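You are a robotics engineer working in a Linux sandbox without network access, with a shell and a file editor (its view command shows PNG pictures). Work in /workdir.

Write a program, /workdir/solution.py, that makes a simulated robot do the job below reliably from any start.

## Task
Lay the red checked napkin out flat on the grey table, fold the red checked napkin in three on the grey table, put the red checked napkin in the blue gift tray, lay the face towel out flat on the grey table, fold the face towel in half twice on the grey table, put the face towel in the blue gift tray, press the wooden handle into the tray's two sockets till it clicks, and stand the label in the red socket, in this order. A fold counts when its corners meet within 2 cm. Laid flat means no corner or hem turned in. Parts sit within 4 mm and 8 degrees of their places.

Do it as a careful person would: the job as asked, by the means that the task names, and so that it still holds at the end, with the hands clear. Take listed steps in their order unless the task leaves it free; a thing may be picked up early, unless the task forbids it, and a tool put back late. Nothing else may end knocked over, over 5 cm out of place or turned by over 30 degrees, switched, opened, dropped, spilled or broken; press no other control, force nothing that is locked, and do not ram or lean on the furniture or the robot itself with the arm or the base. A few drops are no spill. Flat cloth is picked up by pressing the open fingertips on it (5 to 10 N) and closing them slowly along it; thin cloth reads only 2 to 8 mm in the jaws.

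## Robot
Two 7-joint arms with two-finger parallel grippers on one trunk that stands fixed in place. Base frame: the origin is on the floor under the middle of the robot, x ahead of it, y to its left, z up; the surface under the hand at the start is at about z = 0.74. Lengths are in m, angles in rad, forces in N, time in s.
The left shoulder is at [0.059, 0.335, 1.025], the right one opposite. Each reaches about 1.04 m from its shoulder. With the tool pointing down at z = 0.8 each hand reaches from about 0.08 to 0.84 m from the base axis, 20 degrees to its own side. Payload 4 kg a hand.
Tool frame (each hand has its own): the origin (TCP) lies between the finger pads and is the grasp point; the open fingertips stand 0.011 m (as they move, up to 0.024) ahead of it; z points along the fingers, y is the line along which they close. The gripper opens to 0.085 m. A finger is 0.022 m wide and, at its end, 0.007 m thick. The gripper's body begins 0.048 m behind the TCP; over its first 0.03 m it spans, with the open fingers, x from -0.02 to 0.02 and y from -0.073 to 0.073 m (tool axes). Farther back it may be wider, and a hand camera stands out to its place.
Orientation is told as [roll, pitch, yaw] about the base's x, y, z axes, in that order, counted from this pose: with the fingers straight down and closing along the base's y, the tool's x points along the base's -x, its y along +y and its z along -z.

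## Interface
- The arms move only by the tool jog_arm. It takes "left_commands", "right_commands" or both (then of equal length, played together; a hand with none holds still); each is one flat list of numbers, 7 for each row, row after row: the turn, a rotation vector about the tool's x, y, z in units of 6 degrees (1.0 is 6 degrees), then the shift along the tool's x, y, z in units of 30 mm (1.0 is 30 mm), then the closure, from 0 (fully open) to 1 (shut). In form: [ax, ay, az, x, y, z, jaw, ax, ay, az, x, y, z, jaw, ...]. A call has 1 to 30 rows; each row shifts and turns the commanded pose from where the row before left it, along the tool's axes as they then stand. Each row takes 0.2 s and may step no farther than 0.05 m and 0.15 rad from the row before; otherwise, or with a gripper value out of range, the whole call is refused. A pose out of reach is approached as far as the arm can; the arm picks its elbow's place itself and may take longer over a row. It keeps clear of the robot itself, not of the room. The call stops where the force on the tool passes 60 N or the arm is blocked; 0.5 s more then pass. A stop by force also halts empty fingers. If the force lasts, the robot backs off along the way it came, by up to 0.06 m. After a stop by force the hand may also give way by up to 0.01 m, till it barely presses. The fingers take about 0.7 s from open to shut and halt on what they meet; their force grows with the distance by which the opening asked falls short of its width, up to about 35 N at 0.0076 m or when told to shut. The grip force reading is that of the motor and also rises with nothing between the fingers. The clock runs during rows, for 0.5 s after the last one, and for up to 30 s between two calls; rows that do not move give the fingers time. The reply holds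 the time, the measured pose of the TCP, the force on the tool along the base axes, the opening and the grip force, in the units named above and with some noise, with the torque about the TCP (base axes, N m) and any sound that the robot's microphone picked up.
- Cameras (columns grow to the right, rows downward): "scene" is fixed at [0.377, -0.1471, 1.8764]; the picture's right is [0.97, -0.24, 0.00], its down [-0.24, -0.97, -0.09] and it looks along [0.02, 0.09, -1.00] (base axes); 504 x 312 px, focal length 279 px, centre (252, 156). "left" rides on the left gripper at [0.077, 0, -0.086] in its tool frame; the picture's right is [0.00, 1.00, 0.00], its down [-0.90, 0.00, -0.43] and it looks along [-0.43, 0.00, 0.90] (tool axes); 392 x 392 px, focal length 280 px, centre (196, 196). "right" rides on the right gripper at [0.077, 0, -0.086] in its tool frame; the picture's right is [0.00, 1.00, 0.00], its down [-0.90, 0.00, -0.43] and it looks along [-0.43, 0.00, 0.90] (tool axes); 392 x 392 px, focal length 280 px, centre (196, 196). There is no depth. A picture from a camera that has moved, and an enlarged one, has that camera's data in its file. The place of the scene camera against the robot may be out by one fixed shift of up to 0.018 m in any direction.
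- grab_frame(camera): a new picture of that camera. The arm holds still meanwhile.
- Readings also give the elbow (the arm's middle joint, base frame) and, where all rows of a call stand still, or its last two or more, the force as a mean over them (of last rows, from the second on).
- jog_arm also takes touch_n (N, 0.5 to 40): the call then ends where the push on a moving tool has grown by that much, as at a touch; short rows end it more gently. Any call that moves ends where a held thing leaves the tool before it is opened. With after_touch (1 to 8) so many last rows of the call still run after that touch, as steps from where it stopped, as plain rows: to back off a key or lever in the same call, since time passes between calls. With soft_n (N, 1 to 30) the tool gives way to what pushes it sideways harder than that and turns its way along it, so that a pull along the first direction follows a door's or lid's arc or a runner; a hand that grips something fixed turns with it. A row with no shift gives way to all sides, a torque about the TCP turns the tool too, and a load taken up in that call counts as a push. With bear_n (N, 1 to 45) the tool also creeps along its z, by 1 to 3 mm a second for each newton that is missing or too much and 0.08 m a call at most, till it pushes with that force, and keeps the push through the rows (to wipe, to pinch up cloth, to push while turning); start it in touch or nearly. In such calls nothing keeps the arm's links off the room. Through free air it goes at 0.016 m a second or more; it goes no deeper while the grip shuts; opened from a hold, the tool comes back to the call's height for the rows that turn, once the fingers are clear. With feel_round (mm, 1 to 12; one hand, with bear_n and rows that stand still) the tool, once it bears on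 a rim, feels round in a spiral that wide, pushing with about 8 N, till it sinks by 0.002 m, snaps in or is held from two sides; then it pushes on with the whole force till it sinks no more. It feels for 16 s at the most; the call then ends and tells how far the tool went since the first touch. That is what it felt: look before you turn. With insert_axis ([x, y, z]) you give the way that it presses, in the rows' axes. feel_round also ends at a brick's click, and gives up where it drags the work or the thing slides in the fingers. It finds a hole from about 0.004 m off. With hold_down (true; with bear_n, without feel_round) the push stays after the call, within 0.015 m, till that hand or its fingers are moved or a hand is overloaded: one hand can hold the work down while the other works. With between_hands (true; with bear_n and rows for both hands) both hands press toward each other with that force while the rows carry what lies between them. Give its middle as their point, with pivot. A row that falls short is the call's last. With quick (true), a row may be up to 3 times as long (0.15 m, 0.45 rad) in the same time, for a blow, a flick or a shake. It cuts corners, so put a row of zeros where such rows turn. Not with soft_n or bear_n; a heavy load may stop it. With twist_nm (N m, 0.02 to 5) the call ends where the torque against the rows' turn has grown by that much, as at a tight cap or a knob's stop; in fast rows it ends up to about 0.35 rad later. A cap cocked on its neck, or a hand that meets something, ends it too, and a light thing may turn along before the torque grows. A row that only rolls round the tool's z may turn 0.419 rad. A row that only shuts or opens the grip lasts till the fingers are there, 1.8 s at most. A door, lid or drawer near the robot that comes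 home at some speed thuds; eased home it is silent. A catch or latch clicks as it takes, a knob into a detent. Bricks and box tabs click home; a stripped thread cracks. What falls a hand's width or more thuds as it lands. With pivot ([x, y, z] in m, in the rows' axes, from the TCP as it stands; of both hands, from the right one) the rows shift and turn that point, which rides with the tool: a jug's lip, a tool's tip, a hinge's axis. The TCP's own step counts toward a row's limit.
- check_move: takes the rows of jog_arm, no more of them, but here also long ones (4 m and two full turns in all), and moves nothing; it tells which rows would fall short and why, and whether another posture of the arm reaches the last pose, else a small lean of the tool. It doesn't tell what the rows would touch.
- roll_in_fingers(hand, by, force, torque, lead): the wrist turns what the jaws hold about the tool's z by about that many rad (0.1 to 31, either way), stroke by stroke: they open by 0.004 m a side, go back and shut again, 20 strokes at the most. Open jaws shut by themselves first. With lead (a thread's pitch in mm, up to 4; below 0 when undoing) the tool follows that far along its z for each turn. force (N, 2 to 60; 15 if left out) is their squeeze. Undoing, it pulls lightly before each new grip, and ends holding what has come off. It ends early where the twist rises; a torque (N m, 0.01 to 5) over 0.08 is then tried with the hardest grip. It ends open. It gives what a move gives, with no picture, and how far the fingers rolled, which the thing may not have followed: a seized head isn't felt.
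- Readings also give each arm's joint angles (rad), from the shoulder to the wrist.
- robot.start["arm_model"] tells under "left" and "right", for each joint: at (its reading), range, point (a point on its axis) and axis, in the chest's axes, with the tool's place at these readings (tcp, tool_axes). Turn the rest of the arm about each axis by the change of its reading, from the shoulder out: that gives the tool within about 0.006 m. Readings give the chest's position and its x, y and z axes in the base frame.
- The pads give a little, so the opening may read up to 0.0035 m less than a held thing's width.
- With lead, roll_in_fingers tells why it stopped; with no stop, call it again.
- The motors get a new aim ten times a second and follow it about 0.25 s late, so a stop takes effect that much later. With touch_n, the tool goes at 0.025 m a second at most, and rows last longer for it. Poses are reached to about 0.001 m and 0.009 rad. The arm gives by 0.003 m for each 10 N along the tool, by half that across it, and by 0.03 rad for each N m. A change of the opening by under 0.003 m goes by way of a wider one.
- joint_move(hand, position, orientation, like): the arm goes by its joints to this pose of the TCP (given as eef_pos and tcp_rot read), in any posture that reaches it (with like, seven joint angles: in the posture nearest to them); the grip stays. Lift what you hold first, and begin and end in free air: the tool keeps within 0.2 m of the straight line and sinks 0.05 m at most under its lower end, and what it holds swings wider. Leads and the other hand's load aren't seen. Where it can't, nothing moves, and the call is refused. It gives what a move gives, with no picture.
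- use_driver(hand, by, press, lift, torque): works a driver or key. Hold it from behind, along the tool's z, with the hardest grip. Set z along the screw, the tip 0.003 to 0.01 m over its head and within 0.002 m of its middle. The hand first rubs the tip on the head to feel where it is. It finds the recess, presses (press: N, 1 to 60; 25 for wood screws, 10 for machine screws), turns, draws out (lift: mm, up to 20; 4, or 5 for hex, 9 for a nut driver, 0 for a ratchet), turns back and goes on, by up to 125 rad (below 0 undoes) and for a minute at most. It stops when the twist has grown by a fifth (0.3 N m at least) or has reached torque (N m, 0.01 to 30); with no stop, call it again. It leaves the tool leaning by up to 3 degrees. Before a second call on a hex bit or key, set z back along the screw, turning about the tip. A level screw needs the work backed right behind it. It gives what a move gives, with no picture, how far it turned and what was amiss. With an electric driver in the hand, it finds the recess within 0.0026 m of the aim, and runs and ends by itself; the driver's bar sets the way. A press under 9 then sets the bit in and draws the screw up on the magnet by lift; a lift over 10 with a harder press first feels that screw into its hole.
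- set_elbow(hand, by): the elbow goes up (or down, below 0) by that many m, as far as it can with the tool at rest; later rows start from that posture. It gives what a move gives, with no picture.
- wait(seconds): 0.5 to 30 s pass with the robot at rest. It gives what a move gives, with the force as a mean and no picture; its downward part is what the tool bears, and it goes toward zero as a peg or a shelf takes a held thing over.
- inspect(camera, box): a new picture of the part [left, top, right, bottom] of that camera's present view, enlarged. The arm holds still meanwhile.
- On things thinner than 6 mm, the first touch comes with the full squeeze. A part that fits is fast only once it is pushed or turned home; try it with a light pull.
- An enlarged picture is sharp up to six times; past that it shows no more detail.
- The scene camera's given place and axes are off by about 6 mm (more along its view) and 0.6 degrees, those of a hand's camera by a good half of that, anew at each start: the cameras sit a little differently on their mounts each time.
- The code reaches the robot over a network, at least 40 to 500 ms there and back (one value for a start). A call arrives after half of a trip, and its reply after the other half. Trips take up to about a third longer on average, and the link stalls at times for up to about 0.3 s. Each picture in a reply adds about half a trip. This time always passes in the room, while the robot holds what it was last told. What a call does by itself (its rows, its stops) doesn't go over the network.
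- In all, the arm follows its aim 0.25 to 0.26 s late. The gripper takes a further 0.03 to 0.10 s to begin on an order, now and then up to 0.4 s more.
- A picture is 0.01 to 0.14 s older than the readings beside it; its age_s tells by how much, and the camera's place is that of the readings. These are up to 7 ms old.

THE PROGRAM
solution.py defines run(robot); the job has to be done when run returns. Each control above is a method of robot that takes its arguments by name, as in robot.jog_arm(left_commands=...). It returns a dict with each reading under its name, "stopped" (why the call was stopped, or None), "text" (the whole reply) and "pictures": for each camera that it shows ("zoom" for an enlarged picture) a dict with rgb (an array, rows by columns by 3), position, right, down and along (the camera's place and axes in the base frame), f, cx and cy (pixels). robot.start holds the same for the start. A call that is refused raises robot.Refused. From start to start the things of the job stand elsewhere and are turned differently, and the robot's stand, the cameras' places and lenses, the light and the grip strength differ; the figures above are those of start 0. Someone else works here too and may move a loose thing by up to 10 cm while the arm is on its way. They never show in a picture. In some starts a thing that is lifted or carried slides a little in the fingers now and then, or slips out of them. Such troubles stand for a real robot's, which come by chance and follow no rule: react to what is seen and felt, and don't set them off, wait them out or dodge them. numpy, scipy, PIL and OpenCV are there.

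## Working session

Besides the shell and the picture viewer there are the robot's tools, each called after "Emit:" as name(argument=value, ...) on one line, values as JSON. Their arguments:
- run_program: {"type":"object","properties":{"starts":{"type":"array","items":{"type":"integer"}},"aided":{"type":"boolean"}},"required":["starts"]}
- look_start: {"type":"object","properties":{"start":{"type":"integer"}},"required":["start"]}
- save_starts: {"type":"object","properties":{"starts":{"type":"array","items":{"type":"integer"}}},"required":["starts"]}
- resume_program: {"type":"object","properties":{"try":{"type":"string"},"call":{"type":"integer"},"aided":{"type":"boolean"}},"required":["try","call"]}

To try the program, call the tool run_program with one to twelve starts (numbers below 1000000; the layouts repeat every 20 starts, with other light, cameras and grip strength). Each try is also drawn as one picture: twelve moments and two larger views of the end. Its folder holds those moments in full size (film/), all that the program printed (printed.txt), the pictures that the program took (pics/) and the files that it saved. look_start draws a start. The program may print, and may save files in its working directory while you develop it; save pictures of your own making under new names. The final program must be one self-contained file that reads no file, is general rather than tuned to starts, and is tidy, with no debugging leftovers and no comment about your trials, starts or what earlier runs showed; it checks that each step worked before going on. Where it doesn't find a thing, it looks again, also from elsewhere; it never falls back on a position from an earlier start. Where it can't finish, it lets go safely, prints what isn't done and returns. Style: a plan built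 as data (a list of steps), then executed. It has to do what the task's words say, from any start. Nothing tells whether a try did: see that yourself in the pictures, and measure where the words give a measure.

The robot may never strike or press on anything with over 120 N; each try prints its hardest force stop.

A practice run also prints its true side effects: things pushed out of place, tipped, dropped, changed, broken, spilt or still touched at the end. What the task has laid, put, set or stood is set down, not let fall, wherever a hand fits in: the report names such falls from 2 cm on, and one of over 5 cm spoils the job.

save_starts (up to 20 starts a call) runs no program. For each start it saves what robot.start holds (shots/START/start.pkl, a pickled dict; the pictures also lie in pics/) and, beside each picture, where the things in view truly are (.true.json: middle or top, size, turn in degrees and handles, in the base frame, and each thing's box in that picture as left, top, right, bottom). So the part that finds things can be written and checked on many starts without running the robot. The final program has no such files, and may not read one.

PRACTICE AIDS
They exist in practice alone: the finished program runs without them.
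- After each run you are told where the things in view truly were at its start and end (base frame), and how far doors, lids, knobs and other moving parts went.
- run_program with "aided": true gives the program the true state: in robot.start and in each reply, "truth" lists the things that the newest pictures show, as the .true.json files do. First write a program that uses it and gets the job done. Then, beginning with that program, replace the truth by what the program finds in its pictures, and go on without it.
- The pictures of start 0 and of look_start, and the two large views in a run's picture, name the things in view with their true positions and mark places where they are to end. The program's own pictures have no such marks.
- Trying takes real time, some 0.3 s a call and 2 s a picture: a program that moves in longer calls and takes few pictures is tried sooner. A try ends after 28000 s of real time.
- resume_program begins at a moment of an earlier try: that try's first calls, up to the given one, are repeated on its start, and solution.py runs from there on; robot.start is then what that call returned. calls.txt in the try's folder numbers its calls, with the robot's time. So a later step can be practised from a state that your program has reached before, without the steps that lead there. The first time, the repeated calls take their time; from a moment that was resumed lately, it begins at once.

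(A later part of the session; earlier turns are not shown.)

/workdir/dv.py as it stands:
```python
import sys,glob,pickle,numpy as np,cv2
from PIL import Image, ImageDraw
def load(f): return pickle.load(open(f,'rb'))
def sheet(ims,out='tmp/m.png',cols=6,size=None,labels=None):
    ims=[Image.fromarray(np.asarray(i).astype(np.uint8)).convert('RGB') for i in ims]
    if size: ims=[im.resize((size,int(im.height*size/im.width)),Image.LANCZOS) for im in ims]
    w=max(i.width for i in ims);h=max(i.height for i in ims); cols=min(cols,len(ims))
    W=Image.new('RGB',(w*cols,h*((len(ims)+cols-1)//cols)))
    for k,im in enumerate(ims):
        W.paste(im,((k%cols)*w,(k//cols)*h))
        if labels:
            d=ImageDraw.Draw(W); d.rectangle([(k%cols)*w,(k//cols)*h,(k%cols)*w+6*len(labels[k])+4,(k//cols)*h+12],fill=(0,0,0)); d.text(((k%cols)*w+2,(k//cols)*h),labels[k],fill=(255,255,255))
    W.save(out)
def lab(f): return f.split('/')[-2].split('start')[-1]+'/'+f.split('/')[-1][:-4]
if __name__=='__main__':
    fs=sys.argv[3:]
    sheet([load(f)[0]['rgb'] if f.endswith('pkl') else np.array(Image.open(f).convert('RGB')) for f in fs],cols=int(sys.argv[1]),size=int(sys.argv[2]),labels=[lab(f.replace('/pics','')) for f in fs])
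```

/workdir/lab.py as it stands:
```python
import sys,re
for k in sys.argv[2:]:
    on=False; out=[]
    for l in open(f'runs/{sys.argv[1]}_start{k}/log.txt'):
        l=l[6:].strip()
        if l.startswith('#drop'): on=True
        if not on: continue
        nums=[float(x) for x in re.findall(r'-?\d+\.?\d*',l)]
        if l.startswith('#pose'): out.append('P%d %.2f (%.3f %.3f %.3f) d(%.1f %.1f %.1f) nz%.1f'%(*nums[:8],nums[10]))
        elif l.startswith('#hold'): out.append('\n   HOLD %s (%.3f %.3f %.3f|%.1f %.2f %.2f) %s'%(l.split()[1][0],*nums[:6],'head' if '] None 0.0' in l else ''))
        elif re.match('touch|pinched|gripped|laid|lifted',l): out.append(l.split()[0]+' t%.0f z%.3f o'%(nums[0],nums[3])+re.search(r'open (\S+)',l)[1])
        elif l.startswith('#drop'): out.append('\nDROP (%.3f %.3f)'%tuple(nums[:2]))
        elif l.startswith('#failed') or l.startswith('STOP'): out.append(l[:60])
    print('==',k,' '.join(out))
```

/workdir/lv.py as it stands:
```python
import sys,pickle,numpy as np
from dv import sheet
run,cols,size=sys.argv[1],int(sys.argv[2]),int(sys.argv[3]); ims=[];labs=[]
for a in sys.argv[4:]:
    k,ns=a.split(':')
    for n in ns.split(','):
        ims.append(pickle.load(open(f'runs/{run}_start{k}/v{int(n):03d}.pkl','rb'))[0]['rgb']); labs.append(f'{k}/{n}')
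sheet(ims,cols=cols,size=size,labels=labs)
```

View /workdir/tmp/m.png

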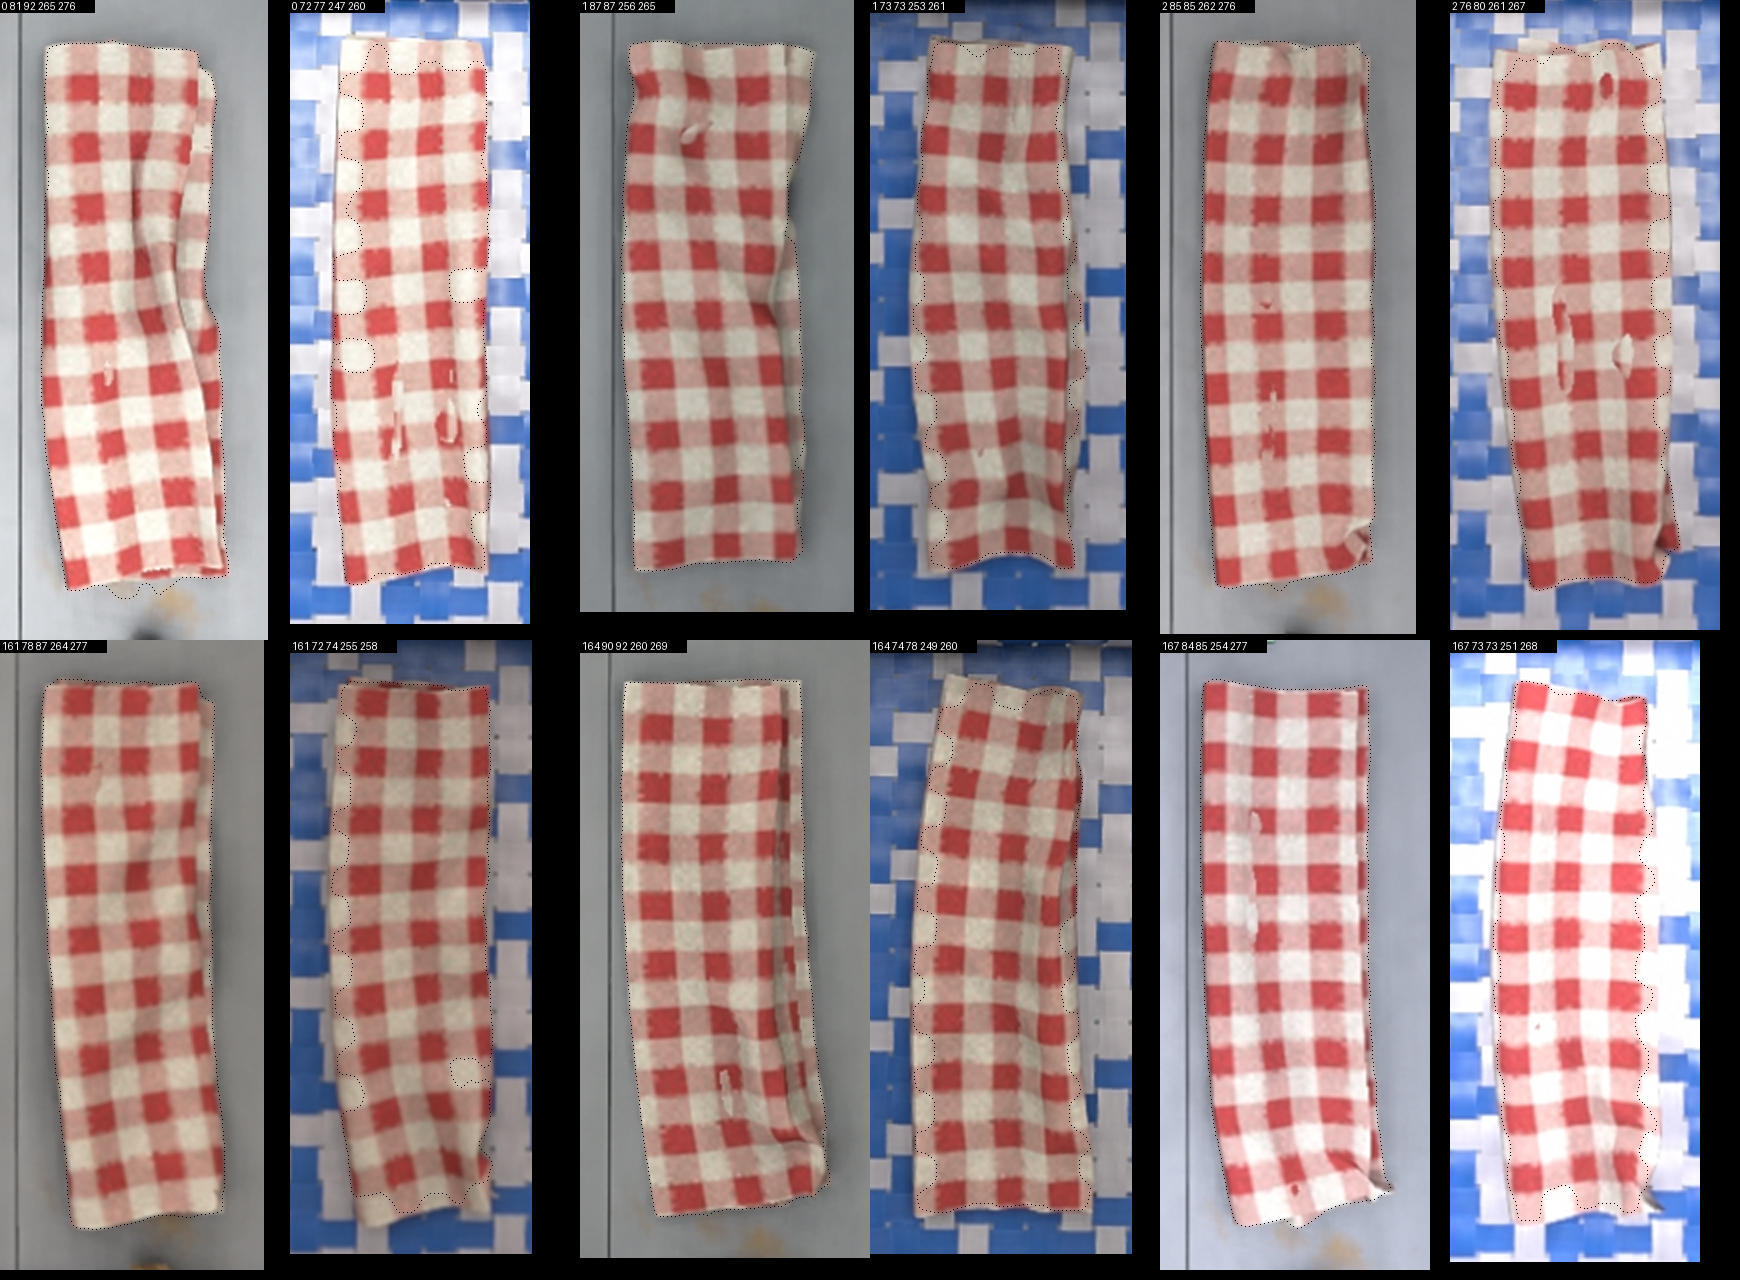

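```bash
cd /workdir; sed -i "s/if l.startswith('#drop'): on=True/if l.startswith('#drop') or 'label slipped' in l: on=True/" lab.py; python3 lab.py 034 0 4 5 6 7 | sed -E 's/P[0-9]+ [0-9.]+ \([^)]*\) d\([^)]*\) nz[-0-9.]+ (P)/\1/' | cut -c1-330
```

```text
== 0 #failed the label slipped out of the fingers P95 0.80 (0.415 0.014 0.744) d(0.1 -1.0 -0.0) nz1.0 
   HOLD l (0.419 -0.034 0.764|1.6 -0.01 0.01)  touch t749 z0.767 o0.0232 pinched t752 z0.768 o0.0001 #failed the label is not to be picked up again P108 0.68 (0.414 0.006 0.749) d(0.1 -1.0 -0.1) nz1.0 
   HOLD l (0.423 -0.043 0.766|1.7 -0.08 0.22)  touch t798 z0.769 o0.0232 pinched t800 z0.769 o0.0001 #failed the label is not to be picked up again P121 0.82 (0.418 0.014 0.743) d(0.0 -1.0 -0.0) nz1.0 
   HOLD l (0.419 -0.034 0.764|1.6 -0.00 0.01)  touch t845 z0.765 o0.0229 pinched t853 z0.765 o0.0044 lifted t856 z0.865 o0.0044 gripped t875 z0.900 o0.0029
== 4 
DROP (0.410 -0.372) #failed the label slipped out of the fingers P61 0.80 (0.350 -0.361 0.749) d(1.0 0.0 -0.0) nz1.0 
   HOLD r (0.409 -0.365 0.766|-3.2 0.35 -0.29)  touch t439 z0.774 o0.0234 pinched t441 z0.774 o0.0 P72 0.80 (0.350 -0.361 0.749) d(1.0 0.1 -0.0) nz1.0 
   HOLD r (0.409 -0.360 0.767|-3.1 0.37 -0.30)  touch t488 z0.774 o0.0231 pinched t491 z0.774 o0.0001 P82 0.80 (0.350 -0.361 0.749) d(1.0 0.1 -0.0) nz1.0 
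   HOLD r (0.409 -0.359 0.767|-3.1 0.36 -0.28)  touch t538 z0.775 o0.0229 pinched t541 z0.774 o0.0 P92 0.80 (0.351 -0.361 0.748) d(1.0 0.2 -0.0) nz1.0 
   HOLD r (0.409 -0.355 0.767|-3.1 0.37 -0.25)  touch t588 z0.773 o0.0232 STOP stopped in row 6 (right hand): the held thing left the  pinched t590 z0.773 o0.0 P102 0.80 (0.352 -0.361 0.749) d(1.0 0.2 -0.0) nz1.0 
   HOLD r (0.393 -0.357 0.767|-3.0 0.37 -0.28)  touch t637 z0.773 o0.0233 pinched t639 z0.773 o0.0002 P112 0.80 (0.352 -0.360 0.749) d(1.0 0.3 -0.0) nz1.0 
   HOLD r (0.392 -0.354 0.767|-3.0 0.37 -0.26)  touch t686 z0.774 o0.023 pinched t688 z0.774 o0.0 #failed the label is not to be picked up again P122 0.80 (0.352 -0.360 0.749) d(1.0 0.3 -0.0) nz1.0 
   HOLD r (0.392 -0.353 0.767|-3.0 0.36 -0.28)  touch t737 z0.774 o0.0235 pinched t740 z0.774 o0.0 P132 0.80 (0.352 -0.360 0.749) d(1.0 0.3 -0.0) nz1.0 
   HOLD r (0.381 -0.356 0.767|-2.9 0.36 -0.26)  touch t786 z0.777 o0.0226 pinched t789 z0.777 o0.0 P142 0.80 (0.352 -0.360 0.748) d(1.0 0.3 -0.0) nz1.0 
   HOLD r (0.392 -0.352 0.767|-2.9 0.37 -0.25)  touch t835 z0.774 o0.0229 pinched t838 z0.774 o0.0 P152 0.80 (0.352 -0.360 0.749) d(1.0 0.3 -0.0) nz1.0 
   HOLD r (0.381 -0.356 0.767|-2.9 0.36 -0.27)  touch t884 z0.777 o0.0231 pinched t887 z0.777 o0.0001
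== 5 
DROP (0.410 -0.426) #failed the label slipped out of the fingers P66 0.84 (0.367 -0.393 0.745) d(0.9 0.3 0.0) nz1.0 
   HOLD r (0.408 -0.389 0.763|-3.0 0.36 -0.60)  touch t562 z0.775 o0.0229 pinched t565 z0.775 o0.0003 P76 0.84 (0.368 -0.392 0.744) d(0.9 0.3 0.0) nz1.0 
   HOLD r (0.422 -0.373 0.765|-2.8 0.42 -0.04)  touch t611 z0.772 o0.0234 pinched t618 z0.772 o0.0045 lifted t622 z0.871 o0.0045 #failed the label slipped out of the fingers P86 0.86 (0.406 -0.126 0.743) d(1.0 -0.0 -0.0) nz1.0 
   HOLD l (0.454 -0.127 0.764|-0.0 0.00 -0.01)  touch t683 z0.765 o0.0228 pinched t685 z0.765 o0.0 #failed the label is not to be picked up again P99 0.86 (0.424 -0.066 0.743) d(1.0 0.2 0.0) nz1.0 
   HOLD l (0.471 -0.055 0.764|0.2 -0.00 0.00)  touch t736 z0.765 o0.0229 pinched t744 z0.765 o0.0045 lifted t747 z0.866 o0.0045 gripped t762 z0.902 o0.003
== 6 
DROP (0.410 -0.353) #failed the label slipped out of the fingers P34 0.85 (0.336 -0.358 0.751) d(1.0 -0.0 -0.1) nz0.9 
   HOLD r (0.372 -0.372 0.765|-3.2 -0.07 -0.72)  touch t191 z0.774 o0.0226 pinched t193 z0.774 o0.0 P44 0.84 (0.336 -0.356 0.751) d(1.0 -0.0 -0.1) nz0.9 
   HOLD r (0.373 -0.362 0.769|-3.2 -0.06 -0.21)  touch t237 z0.773 o0.0229 pinched t239 z0.773 o0.0001 P54 0.83 (0.336 -0.356 0.750) d(1.0 -0.0 -0.0) nz1.0 
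   HOLD r (0.372 -0.362 0.769|-3.2 -0.04 -0.21)  touch t283 z0.771 o0.0233 pinched t286 z0.771 o0.0001 P64 0.83 (0.336 -0.356 0.749) d(1.0 -0.0 -0.0) nz1.0 
   HOLD r (0.372 -0.362 0.769|-3.2 -0.00 -0.27)  touch t330 z0.771 o0.0233 STOP stopped in row 6 (right hand): the held thing left the  pinched t333 z0.771 o0.0 P74 0.83 (0.336 -0.356 0.750) d(1.0 -0.0 -0.0) nz1.0 
   HOLD r (0.372 -0.362 0.769|-3.2 -0.04 -0.24)  touch t376 z0.771 o0.023 STOP stopped in row 6 (right hand): the held thing left the  pinched t379 z0.771 o0.0 P84 0.83 (0.336 -0.356 0.749) d(1.0 -0.0 -0.0) nz1.0 
   HOLD r (0.372 -0.362 0.769|-3.2 -0.01 -0.24)  touch t423 z0.771 o0.0227 pinched t426 z0.771 o0.0 #failed the label is not to be picked up again P94 0.83 (0.335 -0.356 0.750) d(1.0 -0.0 -0.0) nz1.0 
   HOLD r (0.372 -0.362 0.769|-3.2 -0.04 -0.23)  touch t472 z0.774 o0.0227 pinched t474 z0.774 o0.0 P104 0.83 (0.336 -0.356 0.748) d(1.0 -0.0 -0.0) nz1.0 
   HOLD r (0.372 -0.363 0.768|-3.2 -0.02 -0.30)  touch t517 z0.772 o0.023 pinched t519 z0.772 o0.0 P114 0.83 (0.335 -0.355 0.750) d(1.0 -0.0 -0.0) nz1.0 
   HOLD r (0.372 -0.362 0.768|-3.2 -0.04 -0.25)  touch t563 z0.772 o0.0229 pinched t566 z0.772 o0.0001 P124 0.83 (0.335 -0.356 0.750) d(1.0 0.0 -0.0) nz1.0 
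   HOLD r (0.372 -0.362 0.769|-3.1 -0.04 -0.30)  touch t610 z0.772 o0.0231 pinched t612 z0.772 o0.0 P134 0.83 (0.336 -0.356 0.749) d(1.0 0.0 -0.0) nz1.0 
   HOLD r (0.372 -0.360 0.768|-3.1 -0.04 -0.25)  touch t656 z0.772 o0.0228 pinched t659 z0.772 o0.0 P144 0.83 (0.336 -0.356 0.749) d(1.0 0.0 -0.0) nz1.0 
   HOLD r (0.372 -0.360 0.768|-3.1 -0.03 -0.26)  touch t702 z0.772 o0.0232 pinched t705 z0.772 o0.0 #failed the label is not to be picked up again P154 0.83 (0.336 -0.355 0.749) d(1.0 0.0 -0.0) nz1.0 
   HOLD r (0.373 -0.360 0.768|-3.1 -0.05 -0.26)  touch t750 z0.772 o0.0229 pinched t752 z0.772 o0.0001 P164 0.83 (0.335 -0.356 0.751) d(1.0 0.0 -0.1) nz1.0 
   HOLD r (0.395 -0.359 0.765|-3.2 0.30 -0.31)  touch t795 z0.773 o0.0231 pinched t798 z0.773 o0.0 P174 0.83 (0.336 -0.355 0.749) d(1.0 0.0 -0.1) nz1.0 #failed no hand can get at the label P181 0.78 (0.336 -0.356 0.753) d(1.0 0.0 -0.1) nz0.9 P184 0.83 (0.335 -0.356 0.750) d(1.0 0.0 -0.0) nz1.0 #failed no hand can get at the labe
   HOLD r (0.394 -0.360 0.766|-3.2 0.32 -0.34)  touch t891 z0.774 o0.0227 pinched t894 z0.774 o0.0
== 7 
DROP (0.410 -0.332) #failed the label slipped out of the fingers P43 0.89 (0.414 -0.240 0.752) d(0.0 -0.0 1.0) nz0.0 
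   HOLD l (0.400 -0.240 0.815|-0.1 -0.78 0.02)  touch t289 z0.811 o0.0231 pinched t292 z0.811 o0.005 lifted t296 z0.911 o0.005 laid t304 z0.771 o0.005 P53 0.85 (0.402 -0.122 0.744) d(1.0 -0.0 -0.0) nz1.0 
   HOLD l (0.450 -0.122 0.764|-0.0 0.01 -0.02)  touch t354 z0.766 o0.0231 pinched t361 z0.766 o0.0048 lifted t365 z0.866 o0.0048 gripped t381 z0.900 o0.0031 
DROP (0.359 -0.412) #failed the label slipped out of the fingers P68 0.79 (0.372 -0.384 0.746) d(0.9 -0.4 -0.0) nz1.0 
   HOLD r (0.406 -0.397 0.767|-0.4 0.00 -0.01)  touch t458 z0.768 o0.0231 pinched t461 z0.771 o0.0001 P78 0.79 (0.374 -0.381 0.745) d(0.9 -0.4 0.0) nz1.0 
   HOLD r (0.418 -0.399 0.766|-0.4 -0.02 0.00)  touch t503 z0.768 o0.0233 pinched t505 z0.768 o0.0049 lifted t509 z0.868 o0.0049 #failed the label slipped out of the fingers P88 0.84 (0.402 -0.121 0.743) d(1.0 -0.1 -0.0) nz1.0 
   HOLD l (0.450 -0.124 0.764|-0.1 0.00 -0.00)  touch t569 z0.765 o0.0235 pinched t572 z0.768 o0.0001 #failed the label is not to be picked up again P101 0.85 (0.403 -0.126 0.743) d(1.0 0.0 0.0) nz1.0 
   HOLD l (0.451 -0.126 0.764|0.0 -0.00 -0.00)  touch t629 z0.765 o0.0232 pinched t636 z0.765 o0.0048 lifted t640 z0.865 o0.0048 gripped t656 z0.898 o0.0028 
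DROP (0.410 -0.371) #failed the label slipped out of the fingers P116 0.81 (0.481 -0.347 0.751) d(-0.9 -0.4 -0.1) nz1.0 
   HOLD r (0.414 -0.384 0.762|-2.8 0.48 -0.32)  touch t727 z0.774 o0.0227 pinched t730 z0.774 o0.0 P126 0.81 (0.481 -0.346 0.751) d(-0.9 -0.4 -0.1) nz1.0 
   HOLD r (0.415 -0.384 0.762|-2.8 0.48 -0.33)  touch t777 z0.774 o0.0225 pinched t780 z0.774 o0.0003 P136 0.81 (0.481 -0.346 0.750) d(-0.9 -0.4 -0.1) nz1.0 
   HOLD r (0.415 -0.383 0.762|-2.8 0.47 -0.29)  touch t826 z0.773 o0.0226 pinched t829 z0.773 o0.0001 P146 0.81 (0.484 -0.344 0.751) d(-0.9 -0.4 -0.1) nz1.0 
   HOLD r (0.419 -0.382 0.762|-2.8 0.48 -0.32)  touch t875 z0.774 o0.0235 pinched t878 z0.774 o0.0 P156 0.81 (0.485 -0.343 0.752) d(-0.9 -0.4 -0.1) nz0.9
```

```bash
cd /workdir; for k in 1 4; do grep "cmp trimm\|#step\|#drop" runs/034_start$k/log.txt | cut -c1-100 | head -32; done; grep -B12 -m1 "label slipped" runs/034_start0/log.txt | cut -c1-220
```

```text
    0 #step 0 bring the arms into their easy posture
    5 #step 6 calibrate
    5 #step 6 survey the table
   24 #step 20 slide the holder out of the way
   32 cmp trimmings holder [0.6556, -0.1077] no truth
   63 cmp trimmings holder [0.7639, -0.1127] no truth
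   63 #step 52 lay the red checked napkin out flat
 1044 #step 373 fold the red checked napkin in three
 1120 #step 412 put the red checked napkin in the tray
 1251 #step 465 slide the holder within reach
 1255 cmp trimmings holder [0.764, -0.1128] no truth
 1280 cmp trimmings holder [0.6101, -0.1136] no truth
 1280 #step 496 press the wooden handle into the tray's sockets
 1292 cmp trimmings holder [0.6102, -0.1129] no truth
 1328 #step 546 stand the label in the red socket
 1337 cmp trimmings holder [0.6104, -0.1121] no truth
 1370 #drop [0.41, -0.3593, 0.902, -1.5719, 0.0229, 0.0007]
 1372 #step 587 stand the label in the red socket
 1407 cmp trimmings holder [0.526, -0.1977] no truth
 1462 cmp trimmings holder [0.5258, -0.1979] no truth
 1504 cmp trimmings holder [0.5254, -0.1978] no truth
 1523 #step 744 stand the label in the red socket
 1550 cmp trimmings holder [0.5254, -0.1979] no truth
 1595 cmp trimmings holder [0.5257, -0.1981] no truth
 1639 cmp trimmings holder [0.5257, -0.1981] no truth
 1656 #step 885 stand the label in the red socket
    0 #step 0 bring the arms into their easy posture
    6 #step 7 calibrate
    6 #step 7 survey the table
   23 #step 21 slide the holder out of the way
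   27 cmp trimmings holder [0.6204, -0.0999] no truth
   61 cmp trimmings holder [0.7626, -0.1106] no truth
   61 #step 52 lay the face towel out flat
  293 #step 142 fold the face towel in half
  371 #step 168 fold the face towel in half again
  475 #step 208 put the face towel in the tray
  648 #step 248 slide the holder within reach
  653 cmp trimmings holder [0.7627, -0.1107] no truth
  687 cmp trimmings holder [0.6119, -0.1126] no truth
  687 #step 286 press the wooden handle into the tray's sockets
  702 cmp trimmings holder [0.6125, -0.112] no truth
  763 #step 344 stand the label in the red socket
  777 cmp trimmings holder [0.6124, -0.1118] no truth
  828 #drop [0.41, -0.3725, 0.8977, -1.5717, 0.0, 0.0]
  831 #step 397 stand the label in the red socket
  868 cmp trimmings holder [0.5331, -0.1925] no truth
  921 cmp trimmings holder [0.533, -0.1924] no truth
  969 cmp trimmings holder [0.5331, -0.1922] no truth
 1017 cmp trimmings holder [0.533, -0.1923] no truth
 1071 cmp trimmings holder [0.533, -0.1925] no truth
 1125 cmp trimmings holder [0.5331, -0.1922] no truth
 1145 #step 696 stand the label in the red socket
 1177 cmp trimmings holder [0.5331, -0.1923] no truth
 1220 cmp trimmings holder [0.5328, -0.1921] no truth
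 1265 cmp trimmings holder [0.5328, -0.1922] no truth
 1319 cmp trimmings holder [0.533, -0.1923] no truth
 1563 #step 683 stand the label in the red socket
 1563 drift right [-2.065, 0.3, -4.66, -1.0, 0.0, -4.0]
 1566 block [0.4989, -0.4149] 179.1291 0.3524 0.1943
 1566 cmp gift tray [0.4989, -0.4149] no truth
 1569 socket 260 28 [0.3142, -0.4126] [0.3148, -0.4127] [0.314, -0.4121]
 1572 block [0.6103, -0.1151] -90.4008 0.3106 0.0477
 1572 cmp trimmings holder [0.6103, -0.1151] no truth
 1572 drift left [0.6, 0.2, 3.0, -2.0, -1.0, 4.0]
 1578 gripped right t 702.3 p [0.611, 0.02, 0.826, -1.58, -0.003, -0.003] err [0.1, 0.1, -0.4, -2.2, -3.0, -3.0] F [0.5, 0.8, 0.4] open 0.0049 q [0.4, 1.1, -0.6, 0.9, 0.5, 1.3, 0.7]  
 1580 lifted right t 704.1 p [0.612, 0.019, 0.86, -1.58, -0.003, -0.003] err [0.4, -0.7, -0.6, -2.2, -3.0, -3.0] F [0.4, -0.2, -0.1] open 0.0049 q [0.4, 1.1, -0.6, 0.8, 0.5, 1.4, 0.8]  
 1583 #heard ['heard: thud']
 1583 STOP stopped in row 10 (right hand): the held thing left the tool; the comm [] {'right': [0.453, -0.088, 0.897, -1.573, -0.002, -0.009]}
 1583 #failed the label slipped out of the fingers
```

```bash
cd /workdir; for k in 1 4 2 3 5 6 7; do echo == $k; grep -B9 -m1 "#drop" runs/034_start$k/log.txt | grep "gripped\|lifted\|gauge\|heard\|cmp" | cut -c1-200; done; python3 lv.py 034 7 240 1:75,76,77,78,79,80,81 4:49,50,51,52,53,54,55
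```

```text
== 1
 1332 cmp gift tray [0.5006, -0.4165] no truth
 1337 cmp trimmings holder [0.6104, -0.1121] no truth
 1344 gripped right t 565.4 p [0.609, 0.023, 0.828, -1.567, 0.005, -0.002] err [-1.6, -0.1, 1.9, 3.8, 5.0, -2.0] F [-1.1, 1.3, 1.0] open 0.0029 q [0.4, 1.1, -0.5, 0.9, 0.5, 1.3, 0.8]  
 1345 lifted right t 567.1 p [0.61, 0.023, 0.862, -1.567, 0.002, 0.002] err [-0.9, -0.2, 1.5, 3.8, 2.0, 2.0] F [0.1, -1.5, -2.4] open 0.0029 q [0.4, 1.0, -0.6, 0.9, 0.5, 1.3, 0.8]  
 1361 gauge [[6.0958, 0.602, 81.5902]] [[0.0229, 0.0007, -0.9997]]
 1370 #heard ['heard: thud']
== 4
  769 cmp gift tray [0.4995, -0.4155] no truth
  777 cmp trimmings holder [0.6124, -0.1118] no truth
  786 gripped right t 365.8 p [0.611, 0.024, 0.827, -1.567, 0.0, -0.004] err [-0.2, 0.9, 1.2, -4.0, 0.0, -4.0] F [0.0, 0.1, 0.6] open 0.005 q [0.4, 1.1, -0.6, 0.9, 0.5, 1.3, 0.8]  
  789 lifted right t 367.8 p [0.611, 0.023, 0.861, -1.565, 0.009, -0.005] err [-0.3, 0.1, -0.2, -2.0, 9.0, -5.0] F [0.2, -0.4, -1.9] open 0.0029 q [0.4, 1.1, -0.6, 0.8, 0.5, 1.3, 0.8]  
  818 #ungauged
== 2
  966 cmp trimmings holder [0.6111, -0.1104] no truth
  974 gripped right t 425.5 p [0.613, 0.025, 0.828, -1.58, 0.005, -0.002] err [0.5, 0.4, 2.2, 1.0, 5.0, -2.0] F [0.7, 0.5, 2.2] open 0.0031 q [0.4, 1.1, -0.5, 0.9, 0.5, 1.3, 0.8]  
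  977 lifted right t 427.3 p [0.614, 0.025, 0.861, -1.58, 0.005, 0.0] err [1.2, 0.1, 0.4, 1.0, 5.0, 0.0] F [-0.1, 0.3, -0.4] open 0.003 q [0.4, 1.1, -0.5, 0.8, 0.5, 1.4, 0.8]  
  992 gauge [[-1.14, 0.7245, 81.3269]] [[0.0884, -0.001, -0.9961]]
== 3
  883 cmp gift tray [0.5009, -0.4138] no truth
  890 cmp trimmings holder [0.6105, -0.1111] no truth
  897 gripped right t 397.3 p [0.612, 0.023, 0.828, -1.567, -0.003, 0.004] err [1.1, -1.1, 2.5, 6.6, -3.0, 4.0] F [-0.8, 0.5, 0.9] open 0.0026 q [0.4, 1.1, -0.5, 0.9, 0.5, 1.3, 0.8]  
  899 lifted right t 399.1 p [0.612, 0.024, 0.864, -1.567, -0.003, 0.005] err [0.6, -0.4, 2.8, 6.6, -3.0, 5.0] F [0.2, 0.3, 0.4] open 0.0026 q [0.4, 1.0, -0.6, 0.8, 0.5, 1.4, 0.8]  
  912 gauge [[2.5228, -0.3181, 81.5261]] [[-0.079, -0.0017, -0.9969]]
== 5
 1061 cmp gift tray [0.4986, -0.4154] no truth
 1070 cmp trimmings holder [0.6108, -0.1136] no truth
 1079 gripped right t 499.1 p [0.612, 0.02, 0.826, -1.576, 0.0, 0.003] err [0.3, -1.3, 0.1, 0.8, 0.0, 3.0] F [-0.3, -0.1, 1.2] open 0.0048 q [0.4, 1.1, -0.6, 0.9, 0.5, 1.3, 0.8]  
 1082 lifted right t 501.1 p [0.612, 0.021, 0.861, -1.576, 0.002, 0.005] err [0.8, -0.8, 0.4, 0.8, 2.0, 5.0] F [0.1, -0.3, 0.6] open 0.0048 q [0.4, 1.0, -0.6, 0.8, 0.5, 1.3, 0.8]  
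 1094 gauge [[3.3564, 0.1384, 78.0118]] [[0.0873, 0.0088, -0.9961]]
 1101 #heard ['heard: thud']
== 6
  151 cmp gift tray [0.5016, -0.416] no truth
  158 cmp trimmings holder [0.6086, -0.1105] no truth
  169 gripped right t 132.6 p [0.611, 0.024, 0.828, -1.576, 0.0, -0.004] err [2.3, -0.5, 2.2, -5.1, 0.0, -4.0] F [-1.3, -0.1, 1.9] open 0.0029 q [0.3, 1.1, -0.8, 0.9, 0.7, 1.4, 0.7]  
  172 lifted right t 134.4 p [0.611, 0.024, 0.862, -1.576, 0.0, -0.002] err [2.7, 0.0, 0.6, -5.1, 0.0, -2.0] F [0.4, 0.5, 0.0] open 0.0029 q [0.3, 1.1, -0.8, 0.8, 0.7, 1.4, 0.7]  
  188 gauge [[4.0247, 1.5812, 80.4122]] [[-0.088, -0.0018, -0.9961]]
== 7
  246 cmp gift tray [0.4991, -0.4129] no truth
  255 cmp trimmings holder [0.609, -0.1087] no truth
  265 gripped right t 223.5 p [0.608, 0.026, 0.826, -1.569, 0.0, 0.003] err [-0.6, -0.4, 0.2, 1.2, 0.0, 3.0] F [0.3, 0.9, 0.6] open 0.0046 q [0.4, 1.1, -0.5, 0.9, 0.4, 1.3, 0.8]  
  268 lifted right t 225.5 p [0.608, 0.027, 0.861, -1.567, 0.0, 0.003] err [-0.7, 0.7, 0.2, 3.2, 0.0, 3.0] F [0.1, -0.2, 0.3] open 0.0046 q [0.4, 1.0, -0.5, 0.8, 0.4, 1.3, 0.8]  
  285 gauge [[-0.5607, 0.3904, 78.9242]] [[-0.0519, -0.0062, -0.9986]]
```

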